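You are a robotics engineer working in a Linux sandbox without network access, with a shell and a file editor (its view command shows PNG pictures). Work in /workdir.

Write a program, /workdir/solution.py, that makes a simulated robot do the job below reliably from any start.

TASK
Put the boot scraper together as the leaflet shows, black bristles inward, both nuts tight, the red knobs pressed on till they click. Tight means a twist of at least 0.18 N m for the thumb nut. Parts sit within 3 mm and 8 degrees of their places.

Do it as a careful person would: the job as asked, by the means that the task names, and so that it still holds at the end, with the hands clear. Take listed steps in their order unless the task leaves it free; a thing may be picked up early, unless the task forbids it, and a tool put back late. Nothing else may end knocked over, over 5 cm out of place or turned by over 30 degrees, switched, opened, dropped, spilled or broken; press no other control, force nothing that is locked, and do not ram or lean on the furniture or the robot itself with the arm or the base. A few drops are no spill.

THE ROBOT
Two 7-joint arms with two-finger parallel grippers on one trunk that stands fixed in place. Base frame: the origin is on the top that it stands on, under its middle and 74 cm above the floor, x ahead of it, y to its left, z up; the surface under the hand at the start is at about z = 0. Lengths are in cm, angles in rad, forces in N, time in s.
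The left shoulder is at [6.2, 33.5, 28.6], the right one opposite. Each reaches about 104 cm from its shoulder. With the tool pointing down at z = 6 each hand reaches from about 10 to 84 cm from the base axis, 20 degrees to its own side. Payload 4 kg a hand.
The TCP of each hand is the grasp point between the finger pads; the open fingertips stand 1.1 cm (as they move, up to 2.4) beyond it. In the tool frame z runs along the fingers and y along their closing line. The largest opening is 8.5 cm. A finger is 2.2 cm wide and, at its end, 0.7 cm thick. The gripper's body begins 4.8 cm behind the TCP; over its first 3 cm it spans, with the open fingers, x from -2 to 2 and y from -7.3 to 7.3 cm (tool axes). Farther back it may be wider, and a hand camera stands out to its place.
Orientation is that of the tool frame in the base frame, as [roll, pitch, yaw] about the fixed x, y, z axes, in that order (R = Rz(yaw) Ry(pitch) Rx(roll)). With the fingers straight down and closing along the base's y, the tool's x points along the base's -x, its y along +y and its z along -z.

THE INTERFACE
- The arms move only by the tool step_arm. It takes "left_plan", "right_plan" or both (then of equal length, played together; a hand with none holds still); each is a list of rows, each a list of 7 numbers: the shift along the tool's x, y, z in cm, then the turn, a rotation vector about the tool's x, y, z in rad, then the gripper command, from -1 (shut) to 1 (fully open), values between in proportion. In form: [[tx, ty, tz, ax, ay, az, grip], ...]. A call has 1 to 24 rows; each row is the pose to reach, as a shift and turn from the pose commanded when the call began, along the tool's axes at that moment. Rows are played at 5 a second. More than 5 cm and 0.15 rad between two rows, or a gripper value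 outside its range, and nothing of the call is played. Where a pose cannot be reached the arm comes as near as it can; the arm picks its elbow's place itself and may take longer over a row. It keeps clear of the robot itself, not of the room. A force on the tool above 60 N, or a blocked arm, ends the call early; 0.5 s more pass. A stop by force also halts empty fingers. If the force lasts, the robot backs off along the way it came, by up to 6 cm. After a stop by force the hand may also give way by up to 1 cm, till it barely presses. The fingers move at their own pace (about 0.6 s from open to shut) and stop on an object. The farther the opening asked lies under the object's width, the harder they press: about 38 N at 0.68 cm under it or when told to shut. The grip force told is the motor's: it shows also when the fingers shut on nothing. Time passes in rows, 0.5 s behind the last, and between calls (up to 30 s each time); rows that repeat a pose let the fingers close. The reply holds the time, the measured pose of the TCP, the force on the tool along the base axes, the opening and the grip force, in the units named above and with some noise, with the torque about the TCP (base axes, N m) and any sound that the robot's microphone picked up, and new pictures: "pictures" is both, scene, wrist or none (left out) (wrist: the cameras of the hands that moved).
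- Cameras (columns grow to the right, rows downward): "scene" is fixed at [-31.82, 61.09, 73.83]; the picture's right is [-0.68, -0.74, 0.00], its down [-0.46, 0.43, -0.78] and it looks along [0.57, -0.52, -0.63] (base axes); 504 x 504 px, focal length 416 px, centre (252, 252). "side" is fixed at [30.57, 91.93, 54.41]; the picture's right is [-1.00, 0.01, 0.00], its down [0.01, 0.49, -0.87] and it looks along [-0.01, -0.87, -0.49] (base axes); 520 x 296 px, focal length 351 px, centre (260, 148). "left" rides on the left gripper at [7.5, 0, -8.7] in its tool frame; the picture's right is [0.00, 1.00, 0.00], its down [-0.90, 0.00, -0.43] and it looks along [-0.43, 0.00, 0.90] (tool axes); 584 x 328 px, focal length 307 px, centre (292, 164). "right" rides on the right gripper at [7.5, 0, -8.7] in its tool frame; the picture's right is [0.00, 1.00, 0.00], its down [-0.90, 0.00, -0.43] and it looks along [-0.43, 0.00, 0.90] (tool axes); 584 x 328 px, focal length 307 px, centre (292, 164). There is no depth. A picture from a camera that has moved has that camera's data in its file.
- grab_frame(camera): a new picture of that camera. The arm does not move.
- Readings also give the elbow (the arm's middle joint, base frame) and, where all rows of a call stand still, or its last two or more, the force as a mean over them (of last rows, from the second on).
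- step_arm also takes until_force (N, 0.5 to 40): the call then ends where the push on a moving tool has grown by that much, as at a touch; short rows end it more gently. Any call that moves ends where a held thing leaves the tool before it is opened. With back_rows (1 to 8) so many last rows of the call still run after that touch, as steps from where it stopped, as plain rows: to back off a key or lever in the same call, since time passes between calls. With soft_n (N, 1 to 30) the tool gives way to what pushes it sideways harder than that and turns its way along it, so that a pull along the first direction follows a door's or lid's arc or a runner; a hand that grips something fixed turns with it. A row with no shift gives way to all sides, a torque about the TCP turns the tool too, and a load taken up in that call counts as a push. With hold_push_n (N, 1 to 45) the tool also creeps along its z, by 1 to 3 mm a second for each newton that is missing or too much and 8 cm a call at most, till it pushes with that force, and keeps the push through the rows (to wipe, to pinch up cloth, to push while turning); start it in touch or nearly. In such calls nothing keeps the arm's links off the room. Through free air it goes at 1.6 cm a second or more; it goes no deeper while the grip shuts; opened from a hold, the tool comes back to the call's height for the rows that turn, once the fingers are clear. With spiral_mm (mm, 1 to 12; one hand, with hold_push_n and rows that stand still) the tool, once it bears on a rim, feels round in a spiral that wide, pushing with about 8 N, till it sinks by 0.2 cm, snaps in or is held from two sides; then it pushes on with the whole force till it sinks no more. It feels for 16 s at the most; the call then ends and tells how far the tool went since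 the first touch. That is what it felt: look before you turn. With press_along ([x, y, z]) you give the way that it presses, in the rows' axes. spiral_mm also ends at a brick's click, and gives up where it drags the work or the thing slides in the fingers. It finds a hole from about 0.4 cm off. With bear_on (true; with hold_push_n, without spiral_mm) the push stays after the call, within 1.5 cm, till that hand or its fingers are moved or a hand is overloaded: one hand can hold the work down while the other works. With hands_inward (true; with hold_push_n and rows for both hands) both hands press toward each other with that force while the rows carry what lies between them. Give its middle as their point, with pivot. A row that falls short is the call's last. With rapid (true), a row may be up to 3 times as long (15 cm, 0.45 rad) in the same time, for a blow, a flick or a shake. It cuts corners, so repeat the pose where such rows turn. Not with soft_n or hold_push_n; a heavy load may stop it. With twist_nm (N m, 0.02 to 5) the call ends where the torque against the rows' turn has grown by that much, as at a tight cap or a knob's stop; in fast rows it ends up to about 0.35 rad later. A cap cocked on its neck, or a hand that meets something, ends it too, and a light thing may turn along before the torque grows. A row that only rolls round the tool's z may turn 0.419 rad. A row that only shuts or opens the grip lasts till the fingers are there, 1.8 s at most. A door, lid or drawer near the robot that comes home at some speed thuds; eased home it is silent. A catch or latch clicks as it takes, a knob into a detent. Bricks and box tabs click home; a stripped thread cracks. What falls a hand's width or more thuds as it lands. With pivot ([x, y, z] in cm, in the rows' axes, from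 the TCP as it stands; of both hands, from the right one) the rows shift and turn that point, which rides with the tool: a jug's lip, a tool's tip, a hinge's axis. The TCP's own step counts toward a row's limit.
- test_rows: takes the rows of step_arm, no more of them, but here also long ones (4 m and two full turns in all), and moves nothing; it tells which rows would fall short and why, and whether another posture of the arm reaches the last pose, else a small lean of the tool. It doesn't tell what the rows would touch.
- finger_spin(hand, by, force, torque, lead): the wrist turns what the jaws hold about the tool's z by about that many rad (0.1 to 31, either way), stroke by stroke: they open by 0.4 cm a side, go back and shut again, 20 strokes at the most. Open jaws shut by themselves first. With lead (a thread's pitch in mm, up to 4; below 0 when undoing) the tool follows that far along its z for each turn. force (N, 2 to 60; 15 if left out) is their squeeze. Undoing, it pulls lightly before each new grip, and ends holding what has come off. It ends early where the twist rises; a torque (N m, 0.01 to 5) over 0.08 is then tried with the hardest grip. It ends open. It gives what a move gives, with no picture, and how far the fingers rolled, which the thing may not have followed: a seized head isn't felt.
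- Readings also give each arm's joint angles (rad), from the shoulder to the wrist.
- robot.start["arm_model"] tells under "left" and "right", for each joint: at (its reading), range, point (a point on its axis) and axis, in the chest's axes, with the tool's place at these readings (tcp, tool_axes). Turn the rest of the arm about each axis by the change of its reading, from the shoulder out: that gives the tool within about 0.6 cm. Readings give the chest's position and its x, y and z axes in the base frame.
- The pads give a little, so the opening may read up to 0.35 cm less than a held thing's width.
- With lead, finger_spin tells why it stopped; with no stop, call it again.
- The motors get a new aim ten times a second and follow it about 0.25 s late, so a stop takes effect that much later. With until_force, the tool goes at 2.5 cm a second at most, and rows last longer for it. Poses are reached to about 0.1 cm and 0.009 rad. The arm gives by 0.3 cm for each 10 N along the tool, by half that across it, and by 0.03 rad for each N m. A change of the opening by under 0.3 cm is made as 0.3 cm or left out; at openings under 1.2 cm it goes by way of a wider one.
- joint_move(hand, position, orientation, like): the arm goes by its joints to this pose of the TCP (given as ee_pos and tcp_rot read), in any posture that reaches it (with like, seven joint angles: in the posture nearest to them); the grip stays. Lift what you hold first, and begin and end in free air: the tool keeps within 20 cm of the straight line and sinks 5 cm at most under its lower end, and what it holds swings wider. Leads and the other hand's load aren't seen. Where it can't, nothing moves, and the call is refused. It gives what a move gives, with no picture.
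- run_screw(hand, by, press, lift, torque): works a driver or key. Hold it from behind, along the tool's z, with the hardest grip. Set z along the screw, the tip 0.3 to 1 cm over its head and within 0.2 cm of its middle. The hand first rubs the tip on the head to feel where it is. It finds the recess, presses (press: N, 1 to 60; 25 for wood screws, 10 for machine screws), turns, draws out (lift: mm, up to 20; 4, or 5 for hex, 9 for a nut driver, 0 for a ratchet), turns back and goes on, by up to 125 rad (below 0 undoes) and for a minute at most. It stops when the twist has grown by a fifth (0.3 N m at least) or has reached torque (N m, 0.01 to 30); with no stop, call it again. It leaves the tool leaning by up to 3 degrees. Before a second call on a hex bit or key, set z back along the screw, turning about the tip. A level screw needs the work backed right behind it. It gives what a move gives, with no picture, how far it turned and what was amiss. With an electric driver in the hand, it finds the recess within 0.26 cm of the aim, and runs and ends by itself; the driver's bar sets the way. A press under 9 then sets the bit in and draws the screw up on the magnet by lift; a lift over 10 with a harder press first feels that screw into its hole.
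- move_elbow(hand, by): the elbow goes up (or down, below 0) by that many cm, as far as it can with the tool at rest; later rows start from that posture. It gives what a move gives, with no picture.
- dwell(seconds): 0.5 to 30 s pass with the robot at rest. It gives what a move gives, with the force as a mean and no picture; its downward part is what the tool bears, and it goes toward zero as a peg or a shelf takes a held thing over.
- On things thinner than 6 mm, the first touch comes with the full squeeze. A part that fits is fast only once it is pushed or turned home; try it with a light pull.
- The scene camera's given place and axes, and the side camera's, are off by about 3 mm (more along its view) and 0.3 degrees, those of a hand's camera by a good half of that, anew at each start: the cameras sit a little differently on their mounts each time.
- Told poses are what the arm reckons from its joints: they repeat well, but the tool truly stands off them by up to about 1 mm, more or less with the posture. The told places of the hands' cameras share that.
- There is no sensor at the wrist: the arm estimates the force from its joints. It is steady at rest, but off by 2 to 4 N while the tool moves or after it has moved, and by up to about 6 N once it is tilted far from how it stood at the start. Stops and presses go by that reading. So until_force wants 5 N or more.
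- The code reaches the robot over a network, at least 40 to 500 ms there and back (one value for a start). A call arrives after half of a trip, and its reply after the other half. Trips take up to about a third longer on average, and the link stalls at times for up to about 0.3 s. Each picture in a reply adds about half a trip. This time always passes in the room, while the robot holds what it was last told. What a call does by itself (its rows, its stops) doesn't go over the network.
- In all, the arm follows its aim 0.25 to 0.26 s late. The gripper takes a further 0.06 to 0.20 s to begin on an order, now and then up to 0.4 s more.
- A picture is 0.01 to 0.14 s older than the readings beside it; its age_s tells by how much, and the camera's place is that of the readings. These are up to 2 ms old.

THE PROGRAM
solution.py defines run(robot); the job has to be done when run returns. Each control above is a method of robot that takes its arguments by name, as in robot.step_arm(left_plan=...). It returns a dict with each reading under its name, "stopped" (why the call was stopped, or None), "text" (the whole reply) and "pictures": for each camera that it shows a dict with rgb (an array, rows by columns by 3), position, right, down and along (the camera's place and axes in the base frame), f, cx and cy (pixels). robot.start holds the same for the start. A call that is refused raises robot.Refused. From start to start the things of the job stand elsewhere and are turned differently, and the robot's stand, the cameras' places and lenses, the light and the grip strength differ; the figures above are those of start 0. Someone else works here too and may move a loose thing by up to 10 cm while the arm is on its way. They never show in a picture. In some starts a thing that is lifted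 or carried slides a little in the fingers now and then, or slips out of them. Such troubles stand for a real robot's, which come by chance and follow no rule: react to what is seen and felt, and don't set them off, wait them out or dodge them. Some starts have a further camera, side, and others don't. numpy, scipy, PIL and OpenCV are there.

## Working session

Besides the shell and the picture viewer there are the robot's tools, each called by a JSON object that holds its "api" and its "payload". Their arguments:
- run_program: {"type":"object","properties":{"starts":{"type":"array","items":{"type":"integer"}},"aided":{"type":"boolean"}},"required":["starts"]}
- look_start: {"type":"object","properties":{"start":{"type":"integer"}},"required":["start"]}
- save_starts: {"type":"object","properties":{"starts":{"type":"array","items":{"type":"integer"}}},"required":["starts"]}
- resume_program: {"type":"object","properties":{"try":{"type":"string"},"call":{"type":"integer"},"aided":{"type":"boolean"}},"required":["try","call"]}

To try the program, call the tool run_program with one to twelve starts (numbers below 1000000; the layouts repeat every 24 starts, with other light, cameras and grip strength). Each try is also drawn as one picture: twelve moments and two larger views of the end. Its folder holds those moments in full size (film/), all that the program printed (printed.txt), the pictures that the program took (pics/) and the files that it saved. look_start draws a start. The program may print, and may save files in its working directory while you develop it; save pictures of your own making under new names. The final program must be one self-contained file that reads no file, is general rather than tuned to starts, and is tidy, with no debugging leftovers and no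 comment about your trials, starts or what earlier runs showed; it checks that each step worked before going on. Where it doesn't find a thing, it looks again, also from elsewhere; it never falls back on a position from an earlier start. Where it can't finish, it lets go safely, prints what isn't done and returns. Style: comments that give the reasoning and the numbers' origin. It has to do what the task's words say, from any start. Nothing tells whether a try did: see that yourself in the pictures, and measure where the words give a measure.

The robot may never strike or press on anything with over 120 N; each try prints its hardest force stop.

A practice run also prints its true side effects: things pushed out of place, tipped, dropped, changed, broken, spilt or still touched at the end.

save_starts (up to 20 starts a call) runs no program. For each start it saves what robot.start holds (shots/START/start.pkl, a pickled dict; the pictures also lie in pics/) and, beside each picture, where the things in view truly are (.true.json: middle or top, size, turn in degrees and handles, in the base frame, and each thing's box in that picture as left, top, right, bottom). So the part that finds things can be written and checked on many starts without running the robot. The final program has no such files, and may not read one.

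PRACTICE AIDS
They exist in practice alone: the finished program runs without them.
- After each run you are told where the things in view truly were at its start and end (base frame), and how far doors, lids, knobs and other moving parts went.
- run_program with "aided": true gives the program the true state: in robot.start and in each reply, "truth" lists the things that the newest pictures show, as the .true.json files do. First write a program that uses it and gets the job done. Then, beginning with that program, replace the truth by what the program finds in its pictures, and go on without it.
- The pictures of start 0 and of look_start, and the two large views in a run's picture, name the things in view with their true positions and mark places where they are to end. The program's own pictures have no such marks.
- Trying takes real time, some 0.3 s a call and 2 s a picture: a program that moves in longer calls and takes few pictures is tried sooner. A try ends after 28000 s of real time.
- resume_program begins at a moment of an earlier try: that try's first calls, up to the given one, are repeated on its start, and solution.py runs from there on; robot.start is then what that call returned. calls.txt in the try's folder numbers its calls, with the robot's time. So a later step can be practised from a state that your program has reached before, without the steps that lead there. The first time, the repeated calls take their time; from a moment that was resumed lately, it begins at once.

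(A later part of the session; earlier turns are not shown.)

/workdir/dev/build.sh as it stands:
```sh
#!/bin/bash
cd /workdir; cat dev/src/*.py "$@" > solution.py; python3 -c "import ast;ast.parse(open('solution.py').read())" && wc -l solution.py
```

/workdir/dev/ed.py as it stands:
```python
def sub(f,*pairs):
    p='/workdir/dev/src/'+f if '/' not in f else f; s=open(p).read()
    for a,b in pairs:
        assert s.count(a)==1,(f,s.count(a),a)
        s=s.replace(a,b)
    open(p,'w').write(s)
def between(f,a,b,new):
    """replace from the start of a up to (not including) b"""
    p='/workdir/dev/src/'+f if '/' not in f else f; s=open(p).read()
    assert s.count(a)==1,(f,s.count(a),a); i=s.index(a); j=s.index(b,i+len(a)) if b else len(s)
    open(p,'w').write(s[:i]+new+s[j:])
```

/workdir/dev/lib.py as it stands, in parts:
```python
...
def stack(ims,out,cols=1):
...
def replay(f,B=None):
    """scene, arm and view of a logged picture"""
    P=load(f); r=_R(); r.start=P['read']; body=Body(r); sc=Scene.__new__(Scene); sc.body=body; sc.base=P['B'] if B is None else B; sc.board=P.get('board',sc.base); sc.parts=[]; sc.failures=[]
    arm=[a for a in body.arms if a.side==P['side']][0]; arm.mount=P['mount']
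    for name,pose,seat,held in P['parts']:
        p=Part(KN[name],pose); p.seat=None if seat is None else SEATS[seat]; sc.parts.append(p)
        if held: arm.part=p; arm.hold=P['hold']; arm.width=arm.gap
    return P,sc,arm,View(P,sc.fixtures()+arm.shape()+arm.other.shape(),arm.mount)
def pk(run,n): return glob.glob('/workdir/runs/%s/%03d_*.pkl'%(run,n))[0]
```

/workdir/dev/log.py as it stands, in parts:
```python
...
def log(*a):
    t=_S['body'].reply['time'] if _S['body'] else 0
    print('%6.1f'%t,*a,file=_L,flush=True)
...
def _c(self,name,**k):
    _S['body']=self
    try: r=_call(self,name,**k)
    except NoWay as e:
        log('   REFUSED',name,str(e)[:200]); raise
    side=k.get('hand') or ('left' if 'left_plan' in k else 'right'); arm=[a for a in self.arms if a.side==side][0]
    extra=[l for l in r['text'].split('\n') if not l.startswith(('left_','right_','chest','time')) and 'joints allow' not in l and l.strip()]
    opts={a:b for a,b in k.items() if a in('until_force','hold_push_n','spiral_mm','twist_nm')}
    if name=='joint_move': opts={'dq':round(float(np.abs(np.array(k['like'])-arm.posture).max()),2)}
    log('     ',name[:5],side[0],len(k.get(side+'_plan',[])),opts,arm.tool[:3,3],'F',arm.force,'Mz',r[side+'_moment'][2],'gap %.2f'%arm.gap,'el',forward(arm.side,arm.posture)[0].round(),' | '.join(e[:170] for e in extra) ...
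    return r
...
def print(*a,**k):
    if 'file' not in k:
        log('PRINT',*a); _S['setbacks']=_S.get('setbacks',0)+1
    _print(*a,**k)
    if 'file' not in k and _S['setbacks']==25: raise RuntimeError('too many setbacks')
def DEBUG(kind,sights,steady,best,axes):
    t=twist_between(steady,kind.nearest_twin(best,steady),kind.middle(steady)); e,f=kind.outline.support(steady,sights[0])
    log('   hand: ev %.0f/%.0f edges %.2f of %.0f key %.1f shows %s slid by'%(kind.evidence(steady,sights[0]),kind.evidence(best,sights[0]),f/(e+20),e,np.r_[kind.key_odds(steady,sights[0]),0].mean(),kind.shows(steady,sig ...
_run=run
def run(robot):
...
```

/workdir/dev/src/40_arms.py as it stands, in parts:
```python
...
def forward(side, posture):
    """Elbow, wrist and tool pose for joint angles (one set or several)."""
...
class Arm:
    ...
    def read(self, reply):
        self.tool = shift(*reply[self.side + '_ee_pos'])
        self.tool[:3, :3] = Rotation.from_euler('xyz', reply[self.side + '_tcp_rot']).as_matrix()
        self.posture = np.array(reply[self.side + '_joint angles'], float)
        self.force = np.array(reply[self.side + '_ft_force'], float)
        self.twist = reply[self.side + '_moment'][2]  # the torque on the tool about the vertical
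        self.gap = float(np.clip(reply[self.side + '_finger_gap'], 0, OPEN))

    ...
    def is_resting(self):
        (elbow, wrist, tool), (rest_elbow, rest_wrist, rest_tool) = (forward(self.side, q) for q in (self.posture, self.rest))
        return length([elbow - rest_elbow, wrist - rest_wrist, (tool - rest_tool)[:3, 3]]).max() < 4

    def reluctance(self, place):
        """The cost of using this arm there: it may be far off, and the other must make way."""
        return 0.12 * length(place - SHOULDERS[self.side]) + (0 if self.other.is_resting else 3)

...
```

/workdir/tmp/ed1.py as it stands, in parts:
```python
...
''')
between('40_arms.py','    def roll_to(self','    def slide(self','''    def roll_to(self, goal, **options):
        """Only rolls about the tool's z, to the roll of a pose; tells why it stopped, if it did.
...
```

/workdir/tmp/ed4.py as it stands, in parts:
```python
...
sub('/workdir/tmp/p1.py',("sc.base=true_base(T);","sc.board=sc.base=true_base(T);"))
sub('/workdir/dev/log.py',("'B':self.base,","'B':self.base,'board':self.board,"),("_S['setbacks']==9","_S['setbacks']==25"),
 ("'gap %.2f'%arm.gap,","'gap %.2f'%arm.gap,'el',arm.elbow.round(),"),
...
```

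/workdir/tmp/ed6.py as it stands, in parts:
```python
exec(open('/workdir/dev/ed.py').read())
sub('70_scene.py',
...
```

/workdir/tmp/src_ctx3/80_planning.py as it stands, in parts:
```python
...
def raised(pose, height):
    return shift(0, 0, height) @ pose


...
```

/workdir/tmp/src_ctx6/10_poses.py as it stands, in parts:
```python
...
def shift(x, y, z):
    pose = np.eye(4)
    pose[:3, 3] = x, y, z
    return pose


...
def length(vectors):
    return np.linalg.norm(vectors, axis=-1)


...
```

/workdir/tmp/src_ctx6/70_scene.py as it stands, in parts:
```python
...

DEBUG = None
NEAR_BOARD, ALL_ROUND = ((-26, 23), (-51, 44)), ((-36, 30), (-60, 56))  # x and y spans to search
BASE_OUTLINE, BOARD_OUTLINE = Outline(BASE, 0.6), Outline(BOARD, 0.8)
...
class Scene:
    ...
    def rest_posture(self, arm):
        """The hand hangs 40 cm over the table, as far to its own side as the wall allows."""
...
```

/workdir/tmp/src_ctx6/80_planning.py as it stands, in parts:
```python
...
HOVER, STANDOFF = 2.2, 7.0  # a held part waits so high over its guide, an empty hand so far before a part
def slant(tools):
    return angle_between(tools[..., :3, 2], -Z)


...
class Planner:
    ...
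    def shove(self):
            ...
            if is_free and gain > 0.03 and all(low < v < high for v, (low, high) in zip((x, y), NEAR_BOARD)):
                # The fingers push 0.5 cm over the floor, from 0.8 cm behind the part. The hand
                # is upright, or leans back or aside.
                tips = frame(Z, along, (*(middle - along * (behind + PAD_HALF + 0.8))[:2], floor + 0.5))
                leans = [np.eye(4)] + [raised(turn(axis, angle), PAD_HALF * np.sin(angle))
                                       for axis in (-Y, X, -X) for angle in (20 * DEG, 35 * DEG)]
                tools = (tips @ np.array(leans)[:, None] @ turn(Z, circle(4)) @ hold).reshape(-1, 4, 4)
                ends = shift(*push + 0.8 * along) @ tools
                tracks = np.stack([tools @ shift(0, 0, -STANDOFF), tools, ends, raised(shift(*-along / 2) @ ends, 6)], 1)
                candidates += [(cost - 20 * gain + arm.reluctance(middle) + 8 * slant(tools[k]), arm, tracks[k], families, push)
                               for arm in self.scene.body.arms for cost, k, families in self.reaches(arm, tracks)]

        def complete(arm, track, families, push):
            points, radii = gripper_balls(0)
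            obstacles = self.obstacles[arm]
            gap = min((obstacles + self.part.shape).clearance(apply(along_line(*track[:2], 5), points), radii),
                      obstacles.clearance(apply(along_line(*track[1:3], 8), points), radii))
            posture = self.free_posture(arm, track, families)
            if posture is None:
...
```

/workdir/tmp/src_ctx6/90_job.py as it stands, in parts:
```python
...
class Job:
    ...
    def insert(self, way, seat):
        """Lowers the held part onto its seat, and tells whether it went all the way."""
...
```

```bash
cd /workdir && cat > tmp/e1.py <<'EOF'
import re
exec(open('/workdir/dev/ed.py').read())
p='/workdir/dev/src/70_scene.py'; s=open(p).read()
s=s.replace('DEBUG = None\n','')
s=re.sub(r' +if DEBUG:.*\n','',s); open(p,'w').write(s)
sub('40_arms.py',("        self.force = np.array(reply[self.side + '_ft_force'], float)\n",''))
sub('/workdir/dev/log.py',("'F',arm.force","'F',np.array(r[side+'_ft_force'])"))
between('/workdir/dev/log.py','def DEBUG(','_run=run','')
EOF
python3 tmp/e1.py; dev/build.sh; awk 'length>120{print FILENAME": "FNR": "length}' dev/src/*.py; cat > tmp/unused.py <<'EOF'
import ast,re,collections
s=open('/workdir/solution.py').read(); t=ast.parse(s); names=set()
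for n in ast.walk(t):
    if isinstance(n,(ast.FunctionDef,ast.ClassDef)): names.add(n.name)
    if isinstance(n,ast.Attribute) and isinstance(n.ctx,ast.Store): names.add(n.attr)
    if isinstance(n,ast.Name) and isinstance(n.ctx,ast.Store): names.add(n.id)
    if isinstance(n,(ast.Import,ast.ImportFrom)): names|={a.asname or a.name for a in n.names}
    if isinstance(n,ast.arg): names.add(n.arg)
L=collections.Counter()
for n in ast.walk(t):
    if isinstance(n,ast.Name) and isinstance(n.ctx,ast.Load): L[n.id]+=1
    if isinstance(n,ast.Attribute) and isinstance(n.ctx,ast.Load): L[n.attr]+=1
print('unused',sorted(n for n in names if not L[n] and not n.startswith('_')))
for f in ast.walk(t):
    if isinstance(f,ast.FunctionDef):
        st={n.id for n in ast.walk(f) if isinstance(n,ast.Name) and isinstance(n.ctx,ast.Store)}|{a.arg for a in f.args.args}
        ld={n.id for n in ast.walk(f) if isinstance(n,ast.Name) and isinstance(n.ctx,ast.Load)}
        u=st-ld-{'_','self'}
        if u: print(f.name,u)
EOF
python3 tmp/unused.py; cat dev/src/00_head.py dev/src/30_models.py
```

```text
2255 solution.py
dev/src/40_arms.py: 136: 126
dev/src/80_planning.py: 282: 121
dev/src/80_planning.py: 283: 128
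unused ['run']
"""Puts the boot scraper together as its leaflet shows.

Order: three sole brushes, two clamp bars, two thumb nuts, two lower and two
upper side brushes, two red knobs.

Every thing is a model of boxes and cylinders. The same models are matched to
the hand cameras' pictures, to find the things, and tested against the arms, to
plan grasps and paths. Each part is looked at before it is taken, in the hand,
and on its seat. A part that lies badly is first put down the right way up.

Lengths are in cm, forces in N, angles in rad; a pose is a 4 x 4 matrix.
"""
import contextlib
import functools
import heapq
import itertools
import re

import cv2
import numpy as np
from scipy import ndimage
from scipy.spatial.transform import Rotation


# ----------------------------------------------------------------- models
# All sizes were measured in close pictures from the hand cameras.

# The scraper's frame: origin on the table under the plate's middle, x along the
# sole brushes and toward the leaflet, y along the line of the two posts.
BOARD_X, BOARD_Y, BOARD_TOP = 17.0, 44.0, 1.2
PLATE_X, PLATE_Y, PLATE_TOP = 10.4, 14.4, 2.4
LEDGE_TOP, STUD_X, STUD_TOP, PIN_Y = 3.4, 8.4, 5.2, 5.5
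SOLE_PITCH, SOLE_END = 5.0, 7.43
POST_Y, PEDESTAL_TOP, POST_TOP, TIP_TOP = 12.2, 7.4, 14.3, 15.4


def scraper_base():
    solids = [box(GREEN, PLATE_X, PLATE_Y, (BOARD_TOP, PLATE_TOP))]
    for s in SIGNS:
        solids += [box(GREEN, (s * 7.55, s * 9.27), 7.0, (PLATE_TOP, LEDGE_TOP)),
                   peg(STEEL, 0.3, s * STUD_X, 0, LEDGE_TOP, STUD_TOP),
                   box(GREEN, 1.08, 1.08, (PLATE_TOP, PEDESTAL_TOP)).at(shift(0, s * POST_Y, 0)),
                   box(GREEN, 0.59, 0.59, (PEDESTAL_TOP, POST_TOP)).at(shift(0, s * POST_Y, 0)),
                   peg(STEEL, 0.37, 0, s * POST_Y, POST_TOP, TIP_TOP)]
        for t in SIGNS:
            solids.append(peg(STEEL, 0.29, s * STUD_X, t * PIN_Y, LEDGE_TOP, 4.1))
            solids += [box(GREEN, (s * 4.5, s * 5.9), (y + t * 1.66, y + t * 2.0), (PLATE_TOP, 3.05))
                       for y in (-SOLE_PITCH, 0, SOLE_PITCH)]
    return union(solids)


BASE = scraper_base()
# The board bears two pairs of rails for the bars and two pegs for the nuts.
BOARD = union([box(PLANK, BOARD_X, BOARD_Y, (-1, BOARD_TOP))]
              + [box(WOOD, x, (y - 0.36, y + 0.36), (BOARD_TOP, 2.0))
                 for x in ((3.4, 7.9), (9.5, 14.0)) for y in (23.5, 30.5)]
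              + [peg(WOOD, radius, -12.5, y, BOARD_TOP, top)
                 for radius, top in ((0.6, 1.5), (0.2, 2.4)) for y in (-21, -27)])
WALL_X = 38.0
TABLE_TOP = box(TABLE, (-60, WALL_X), 90, (-4, 0))
# Keep-out zones of the work station: the leaflet, an A-frame 42 wide whose front
# rises 26.5 over 14.5 from the board's edge; the wall behind it; and the laundry
# basket, 13 high, beyond the board's left end.
LEAFLET = (box(OTHER, (0, 30.4), 21.2, (-3, 0)).at(shift(17.4, 0, 0) @ turn(Y, -61 * DEG))
           + box(OTHER, (31.5, WALL_X), 21.2, (0, 26.5)))
STATION = (LEAFLET + box(OTHER, (WALL_X, WALL_X + 20), 150, (-4, 150))
           + box(OTHER, (-18, 13), (45, 64), (0, 13)))

# Each part's long axis is its x, and z is up when it sits on the scraper.
SOLE_SHAPE = (box(WOOD, SOLE_END, 1.58, (0, 0.95)) + box(WOOD, 6.17, 1.58, (0.95, 1.9))
              + box(BROWN, 5.7, 1.28, (1.9, 4.36)))
BAR_SHAPE = (box(STEEL, 7.0, (-1.0, 1.9), (0, 0.29))
             + union(box(STEEL, (s * 2.82, s * 7.0), (1.56, 1.9), (0.29, 3.0)) for s in SIGNS)
             + union(peg(HOLE, 0.33, x, 0, -0.005, 0.295) for x in (-PIN_Y, 0, PIN_Y)))
NUT_SHAPE = (peg(BRASS, 1.31, 0, 0, 0.58, 1.6) + peg(BRASS, 0.75, 0, 0, 0, 0.58)
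             + peg(HOLE, 0.3, 0, 0, -0.005, 1.605))
SIDE_SHAPE = (box(WOOD, 5.49, 1.3, 1.68) + box(BLACK, 5.1, (1.3, 3.85), 1.3)
              + box(HOLE, 0.65, 0.65, 1.685))
KNOB_SHAPE = (peg(RED, 1.28, 0, 0, 0, 1.76) + peg(RED, 0.87, 0, 0, 1.76, 2.09)
              + peg(HOLE, 0.42, 0, 0, -0.005, 1.1))

# The robot's own fixed parts, in its base frame: the mast with its foot and
# bracket, and the two arms' columns.
MAST = (peg(ROBOT, 4.7, 0, 0, 0, 5) + peg(ROBOT, 3.8, 0, 0, 5, 9)
        + box(ROBOT, (-12, 8.2), 2.7, (8.5, 12)) + rod(ROBOT, 1.8, (0, 0, 10), (-20, 0, 90)))
SHOULDERS = {'left': np.array([6.0, 33.0, 28.58]), 'right': np.array([6.0, -33.0, 28.58])}
COLUMNS = union(peg(ROBOT, 4.7, x, y, 0, 22) + peg(ROBOT, 6.0, x, y, 22, z + 4.6)
                for x, y, z in SHOULDERS.values())
# The robot keeps the fingers' linkage farther off these than their size asks, as test_rows tells.
SELF_GUARD = peg(ROBOT, 5.4, 0, 0, 4.5, 10) + union(peg(ROBOT, 6.4, x, y, 5, 15) for x, y, _ in SHOULDERS.values())

# The gripper, in the tool frame.
OPEN, PAD_LENGTH, PAD_HALF = 8.5, 3.75, 1.1
CAMERA = frame((-0.43, 0, 0.903), Y, (7.51, 0, -8.675))
WRIST_BODY = (peg(ROBOT, 3.9, 0, 0, -26, -10) + box(ROBOT, (-5.5, -3), 1.7, (-12, -8.2))
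              + box(ROBOT, (3.7, 9.8), 1.8, (-12.5, -8.2))
              + box(ROBOT, (3.7, 8), 4.5, (-16.5, -13.5)))


def fingertip(gap):
    """How far the tips stand beyond the TCP: each finger swings on a 5.7 cm link."""
    return 1.08 + 0.95 * (np.sqrt(5.715 ** 2 - (gap / 2 - 0.49) ** 2) - 4.3)


def fingers(gap):
    """The palm and, for each side, pad, finger, knuckle, inner and outer link."""
    def link(half_width, start, end):
        start, end = np.r_[0, start], np.r_[0, end]
        return box(ROBOT, half_width, 0.65, (0, length(end - start))).at(frame(end - start, X, start))

    tip, y = fingertip(gap), gap / 2
    solids = [box(ROBOT, 2.0, 3.8, (-10, -6.5)), box(ROBOT, 1.5, 2.0, (-6.5, -4.8))]
    for s in SIGNS:
        solids += [box(ROBOT, PAD_HALF, (s * y, s * (y + 0.7)), (tip - PAD_LENGTH, tip)),
                   box(ROBOT, 0.8, (s * (y + 0.7), s * (y + 1.35)), (tip - 4.5, tip - 0.6)),
                   box(ROBOT, 1.4, (s * y, s * (y + 2.9)), (tip - 5.6, tip - 4.45)),
                   link(1.8, (s * (y + 0.7), tip - 4.7), (s * 1.3, -8.5)),
                   link(1.5, (s * (y + 2.4), tip - 4.9), (s * (5.75 + 0.09 * gap), -6.9 - 0.3 * gap))]
    return union(solids)


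@functools.lru_cache(None)
def gripper_balls(gap):
    """Points and radii that stand for the gripper in clearance tests.

    They lie densely on the fingertips, which work among thin pins. Elsewhere
    they are sparse and have a radius to make up for it.
    """
    shape = fingers(gap)
    at_tip = shape.poses[:, 2, 3] > fingertip(gap) - 3
    clouds = shape[at_tip].surface(0.75), shape[~at_tip].surface(1.6), WRIST_BODY.surface(3.0)
    radii = np.repeat([0, 0.1, 0.5], [len(cloud) for cloud in clouds])
    return np.concatenate(clouds), radii
```

```bash
cd /workdir && cat > tmp/e1.py <<'EOF'
exec(open('/workdir/dev/ed.py').read())
sub('40_arms.py',('''        (elbow, wrist, tool), (rest_elbow, rest_wrist, rest_tool) = (forward(self.side, q) for q in (self.posture, self.rest))
        return length([elbow - rest_elbow, wrist - rest_wrist, (tool - rest_tool)[:3, 3]]).max() < 4
''','''        elbows, wrists, tools = forward(self.side, [self.posture, self.rest])
        return length(np.diff([elbows, wrists, tools[:, :3, 3]], axis=1)).max() < 4
'''))
sub('80_planning.py',('''                tracks = np.stack([tools @ shift(0, 0, -STANDOFF), tools, ends, raised(shift(*-along / 2) @ ends, 6)], 1)
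                candidates += [(cost - 20 * gain + arm.reluctance(middle) + 8 * slant(tools[k]), arm, tracks[k], families, push)
''','''                lifted = raised(shift(*-along / 2) @ ends, 6)
                tracks = np.stack([tools @ shift(0, 0, -STANDOFF), tools, ends, lifted], 1)
                candidates += [(cost - 20 * gain + arm.reluctance(middle) + 8 * slant(tools[k]),
                                arm, tracks[k], families, push)
'''))
EOF
python3 tmp/e1.py; cat > tmp/t11.py <<'EOF'
import sys; sys.path.insert(0,'/workdir/dev')
from lib import *
P,sc,arm,v=replay(pk('022_start1',20))
for a in sc.body.arms: a.rest=sc.rest_posture(a); print(a.side,a.is_resting)
EOF
python3 tmp/t11.py; cat dev/src/60_parts.py
```

```text
left True
right False

# ------------------------------------------------------------------ parts

GRID_STEP = 0.8
FINE = (0.4, 0.3, 0.2, 0.15)  # how far each round of a fine fit looks for edges


def spread_axes():
    """26 attitudes whose z axes cover the sphere, at most 28 degrees from any direction."""
    return [frame(z, X, (0, 0, 0)) for z in itertools.product((-1, 0, 1), repeat=3) if any(z)]


def mean_over(image, weights):
    """The weighted mean of each cell's surroundings."""
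    return cv2.filter2D(image.astype(np.float32), -1, weights / np.abs(weights).sum(), borderType=cv2.BORDER_CONSTANT)


class Kind:
    """What is known of one kind of part, in its own frame."""

    def __init__(self, name, shape, key, count, twins, is_round=False, smooth=()):
        self.name, self.shape, self.count, self.is_round = name, shape, count, is_round
        self.key = shape[key:key + 1]  # the solid whose paint tells the part from all else
        self.paint = shape.paints[key]
        self.twins = np.array(twins)   # the turns that leave it as it is
        self.outline = Outline(shape, 0.25 if is_round else 0.5, smooth)
        self.points = shape[shape.paints != HOLE].surface(0.6)
        rolls = [turn(Z, end) @ turn(X, roll) for end in circle(3 - len(twins)) for roll in circle(4)]
        self.attitudes = spread_axes() if is_round else rolls

    def middle(self, pose):
        return apply(pose, self.outline.middle)

    def nearest_twin(self, pose, other):
        """Of the poses that look like this one, the one that is turned most like another."""
        if self.is_round:
            return frame(pose[:3, 2], other[:3, 0], pose[:3, 3])
        twins = pose @ self.twins
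        return twins[length(rotation_vector(inverse(other) @ twins)).argmin()]

    def apart(self, pose, other):
        """The distance and the angle between two poses of the part."""
        pose = self.nearest_twin(pose, other)
        return length(self.middle(pose) - self.middle(other)), length(rotation_vector(inverse(other) @ pose))

    def is_at(self, pose, place):
        """Whether a pose is within the task's 3 mm and 8 degrees of a place. The round parts
        sit on pins, which keep them upright; their tilt shows too poorly to ask as much."""
        distance, angle = self.apart(pose, place)
        return distance < 0.3 and angle < (15 if self.is_round else 6) * DEG

    def evidence(self, pose, sight):
        """How much better a picture is explained with the part there than without.

        Colours count per 25 px of area and edges per 3 px of length. Of the edges
        that should show, a third are matched by chance. Holes count once more, against
        the paint round them: they are small, but they tell which way up a part is.
        """
        pixels, paint, area = sight.cover(self.shape.at(pose))
        expected, found = self.outline.support(pose, sight)
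        holes = sight.view.odds(HOLE, self.shape.paints[0], pixels[paint == HOLE]).clip(-0.5)
        return (sight.odds(paint, pixels).sum() + 3 * holes.sum()) * area / 25 + (found - expected / 3) / 3

    def key_odds(self, pose, sight):
        """The odds for the key paint, per pixel that should have it."""
        pixels, paint, _ = sight.cover(self.shape.at(pose))
        return sight.key_odds(self.paint, pixels[paint == self.paint])

    def shows(self, pose, sights):
        """Whether the part is there, going by the share of its edges that show and by its
        key paint. Small parts, with their knurls and glare, show fewer edges."""
        odds = np.concatenate([self.key_odds(pose, sight) for sight in sights])
        return len(odds) > 40 and self.outline.share(pose, sights) + odds.mean() / 10 > (0.5 if self.is_round else 0.7)

    def is_gone(self, pose, sight):
        """Whether a picture that should show the key paint well shows next to none of it."""
        odds = self.key_odds(pose, sight)
        return len(odds) > 200 and np.percentile(odds, 85) < -1

    def rested(self, pose, supports):
        """The pose raised or lowered by the gap between the part and what is next to it."""
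        return shift(0, 0, -supports.clearance(apply(pose, self.points))) @ pose

    def fit(self, pose, sights, supports, reaches, tilt=0.5):
        """Fits a part at rest, which touches its support and tilts by about so much more."""
        for reach in reaches:
            prior = belief(self.rested(pose, supports), (3, 3, 0.03 + reach / 8), (tilt, tilt, 0.5))
            pose = self.outline.fit(pose, sights, [reach], prior)
        return pose

    def ranked(self, poses, sights):
        """Pairs of evidence and pose, the best first."""
        return sorted(((sum(self.evidence(pose, sight) for sight in sights), pose) for pose in poses),
                      key=lambda result: -result[0])

    def refit(self, expected, sights):
        """The best pose, from two sides or more, of a part that may be higher or lower than expected, or askew."""
        twists = [np.r_[rise * Z, 0, 0, 0] for rise in (-0.5, 0, 0.5, 1.0)]
        twists += [np.r_[rise * Z, 0.12 * s * axis] for rise in (0, 0.5) for s in SIGNS for axis in (X, Y)]
        guesses = [twisted(expected, twist, self.middle(expected)) for twist in twists]
        return self.ranked((self.outline.fit(pose, sights, FINE, belief(pose, (0.3,) * 3, (0.1,) * 3))
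                            for pose in guesses), sights)[0]

    def polish(self, pose, sights, supports):
        """Further fits of a long part. Its edges run side by side, and one is easily taken for the
        next, so they start from places round it, and from the tilts of a part on the board's edge."""
        axes = flattened(pose, self.middle(pose))
        along, across = levelled(pose)[:3, :2].T
        shifts = [0 * X] + [s * d for s in SIGNS for d in (0.6 * along, 1.2 * along, 0.5 * across)]
        level = self.ranked((self.fit(shift(*d) @ axes, sights, supports, FINE, 0.001) for d in shifts), sights)
        guesses = [pose] + [twisted(pose, np.r_[0, 0, 0, s * tilt * axis], self.middle(pose))
                            for tilt in (0.12, 0.24) for s in SIGNS for axis in (along, across)]
        tilted = self.ranked((self.fit(self.rested(guess, supports), sights, supports, (0.7, *FINE))
                              for guess in guesses), sights)
        if len(sights) > 1:
            tilted.append(self.refit(pose, sights))
        # More freedom always fits a little better, so a tilt has to earn 1 % more.
        return level + [(0.99 * evidence, pose) for evidence, pose in tilted]

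    def identify(self, seed, sights, supports):
        """The pose near a seed that the pictures bear out best, and its lead in evidence
        over the best pose that lies another way up."""
        supports = supports.near(seed[:3, 3], 14)
        guesses = [self.rested(self.rested(seed @ attitude @ shift(*-self.key.poses[0, :3, 3]), supports), supports)
                   for attitude in self.attitudes]
        if self.is_round:
            results = self.ranked((self.fit(pose, sights, supports, (0.8, 0.5, 0.3)) for pose in guesses), sights)
            guesses = []
            for _, pose in results:
                if all(self.apart(pose, other)[1] > 0.3 for other in guesses):
                    guesses.append(pose)
            results = self.ranked((self.fit(pose, sights, supports, FINE) for pose in guesses[:5]), sights)
        else:
            # Held level at first, the fit can't be led astray by bristles.
            results = self.ranked((self.fit(pose, sights, supports, (1.5, 1.0, 0.6, 0.4), 0.001)
                                   for pose in guesses), sights)
            for _ in range(3):
                evidence, best = results[0]
                results = sorted(results + self.polish(best, sights, supports), key=lambda result: -result[0])
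                if results[0][0] - evidence < 0.02 * abs(evidence):
                    break
        evidence, best = results[0]
        rivals = [e for e, pose in results if self.apart(pose, best)[1] > 0.6]
        return best, evidence - max(rivals + [0])

    def seeds(self, sights, ground, grid):
        """Places and headings at which the key paint shows, the likeliest first.

        The grid is a block of points (height, x, y), GRID_STEP apart along x and y.
        """
        points, total, seen = grid.reshape(-1, 3), 0, 0
        for sight in sights:
            pixels, depth = sight.view.project(points)
            shows = sight.unhidden(pixels, depth)
            total += shows * np.maximum(sight.key_odds(self.paint, pixels), -1.5)
            seen += shows
        odds = (total / (seen + 0.3)).reshape(grid.shape[:3])
        headings = circle(1 if self.is_round else 36)[:18]
        cells = GRID_STEP * np.moveaxis(np.mgrid[-13:14, -13:14], 0, -1)
        merit = []
        for heading in headings:
            inside = self.key.halves[0, :2] - 0.3 - np.abs(cells @ turn(Z, heading)[:2, :2])
            kernel, border = np.clip(inside / GRID_STEP + 0.2, 0, 1).prod(-1), np.abs(inside.min(-1) + 2.5) < 0.8
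            # A part's paint ends at its border, unlike that of the floor or of a shadow.
            merit.append([mean_over(layer, kernel) - np.maximum(mean_over(layer, border), 0) for layer in odds])
        merit = np.array(merit)
        while merit.max() > 0.1:
            heading, *cell = np.unravel_index(merit.argmax(), merit.shape)
            seed = shift(*grid[tuple(cell)]) @ turn(Z, headings[heading])
            seed[:3, :3] = ground[:3, :3] @ seed[:3, :3]
            yield seed
            near = np.abs(apply(inverse(seed), grid[0].reshape(-1, 3))[:, :2]) < self.key.halves[0, :2] + 1.2
            merit[:, :, near.all(1).reshape(grid.shape[1:3])] = 0


SAME, HALF_Z, HALF_Y = np.eye(4), turn(Z, np.pi), turn(Y, np.pi)
SOLE = Kind('sole brush', SOLE_SHAPE, 2, 3, [SAME, HALF_Z], smooth=[2])
BAR = Kind('clamp bar', BAR_SHAPE, 0, 2, [SAME])
NUT = Kind('thumb nut', NUT_SHAPE, 0, 2, [SAME], is_round=True)
SIDE = Kind('side brush', SIDE_SHAPE, 1, 4, [SAME, HALF_Y], smooth=[1])
KNOB = Kind('red knob', KNOB_SHAPE, 0, 2, [SAME], is_round=True, smooth=[1])
KINDS = SOLE, SIDE, BAR, KNOB, NUT
```

```bash
cd /workdir && grep -n '#\|"""' dev/src/50_vision.py dev/src/10_poses.py | cut -d: -f3- | sed 's/^ *//' | cut -c1-150; grep -n -i "trial\|\bstart [0-9]\|\bstarts\b\|earlier run\|\btries\b\|debug\|todo\|layout" dev/src/*.py
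```

```text
# --------------------------------------------------------------- pictures
# A pixel's colour is taken as (log r/g, log g/b, mean log), so that the camera's
# cast and exposure are an offset, which the table and the board in view reveal.
# Each paint is a mix of a few looks (lit, shaded, glaring), measured in pictures:
# share, mean colour, spread.
SURE = 3.0  # the most that one pixel may count, as a log likelihood ratio
"""The log likelihood of each paint (rows) for each cell of colour space."""
table = np.full((len(PAINTS),) + COLOUR_CELLS, 0.05)  # any paint may look like anything, rarely
"""Where a hand's camera truly sits, seen from its told place.
"""
"""A picture with its camera, and with the depths and paints that the model expects in it."""
rgb = np.asarray(picture['rgb'], np.float32) + 10  # 10 is about the noise in the dark
# The robot's outline is only roughly known, so 4 px round it count as hidden.
"""The picture's colour offset, from the pixels that should be table or board and look it."""
"""Pixel (column, row) and depth of points."""
"""Rays through pixels, so long that each advances the depth by one."""
"""Whether a thing at this place would be in the picture, at least in part."""
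"""Nearest values of a map of the picture, at any resolution."""
"""The picture's pixel box (low, high) that holds these corners' hull."""
"""Half-size maps of depth and paint, with a shape drawn into them."""
"""How much better one paint explains these pixels than another does."""
"""A view together with everything known in it but the thing that is looked for."""
"""Whether these points should show. Things touch what they lie on, hence the 0.7 cm."""
"""The odds for a paint against the one that is expected there."""
"""The same, but also against the paints of all other parts."""
"""Pixels in which a shape would show, its paint in each, and the area that each stands for."""
"""A shape's edges, to be matched to pictures. Smooth solids show only against other paints."""
"""The edge samples that should show, as points, pixels, normals, lengths in px,
and the paints before and beyond each."""
"""Looks for each edge sample within a reach (cm) across itself.
"""
# The steepest place within a pixel of the best one, to a fraction by a parabola.
# Bristles are ragged by 1.2 mm; other edges are as true as their bevels.
"""Moves the pose onto the edges seen, searching less widely each round.
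"""
# Neighbouring pixels err alike, so 6 px of edge count as one reading.
"""The length (px) of the edges that should show, and of those that do, in their place."""
"""The share of the edges that show in their place: over a half for a true pose, a fifth by chance."""
"""A prior for Outline.fit, from standard deviations along and about three axes."""
# ------------------------------------------------------------------ poses
"""Rotation by angle * |axis|; an array of angles gives an array of poses."""
"""The pose with this z axis whose x axis is nearest to the hint."""
"""Points (n x 3) or one point, moved by one pose or by each of several."""
"""The pose turned by twist[3:] about a point, then shifted by twist[:3]."""
"""The twist about this point that takes one pose to the other."""
"""The pose set flat on the table, which is the plane z = 0 that the robot stands on."""
"""The pose turned about a point till the steepest of its axes is plumb."""
"""From low to high, both included, at most a step apart."""
dev/src/40_arms.py:154:        """The tool's poses along a path; where it starts here, the model's error is faded out."""
dev/src/80_planning.py:104:    """Straight moves of the tool: it starts from `posture`, works at `tool` with the
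```

```bash
cd /workdir && dev/build.sh dev/log.py
```

```text
2344 solution.py
```

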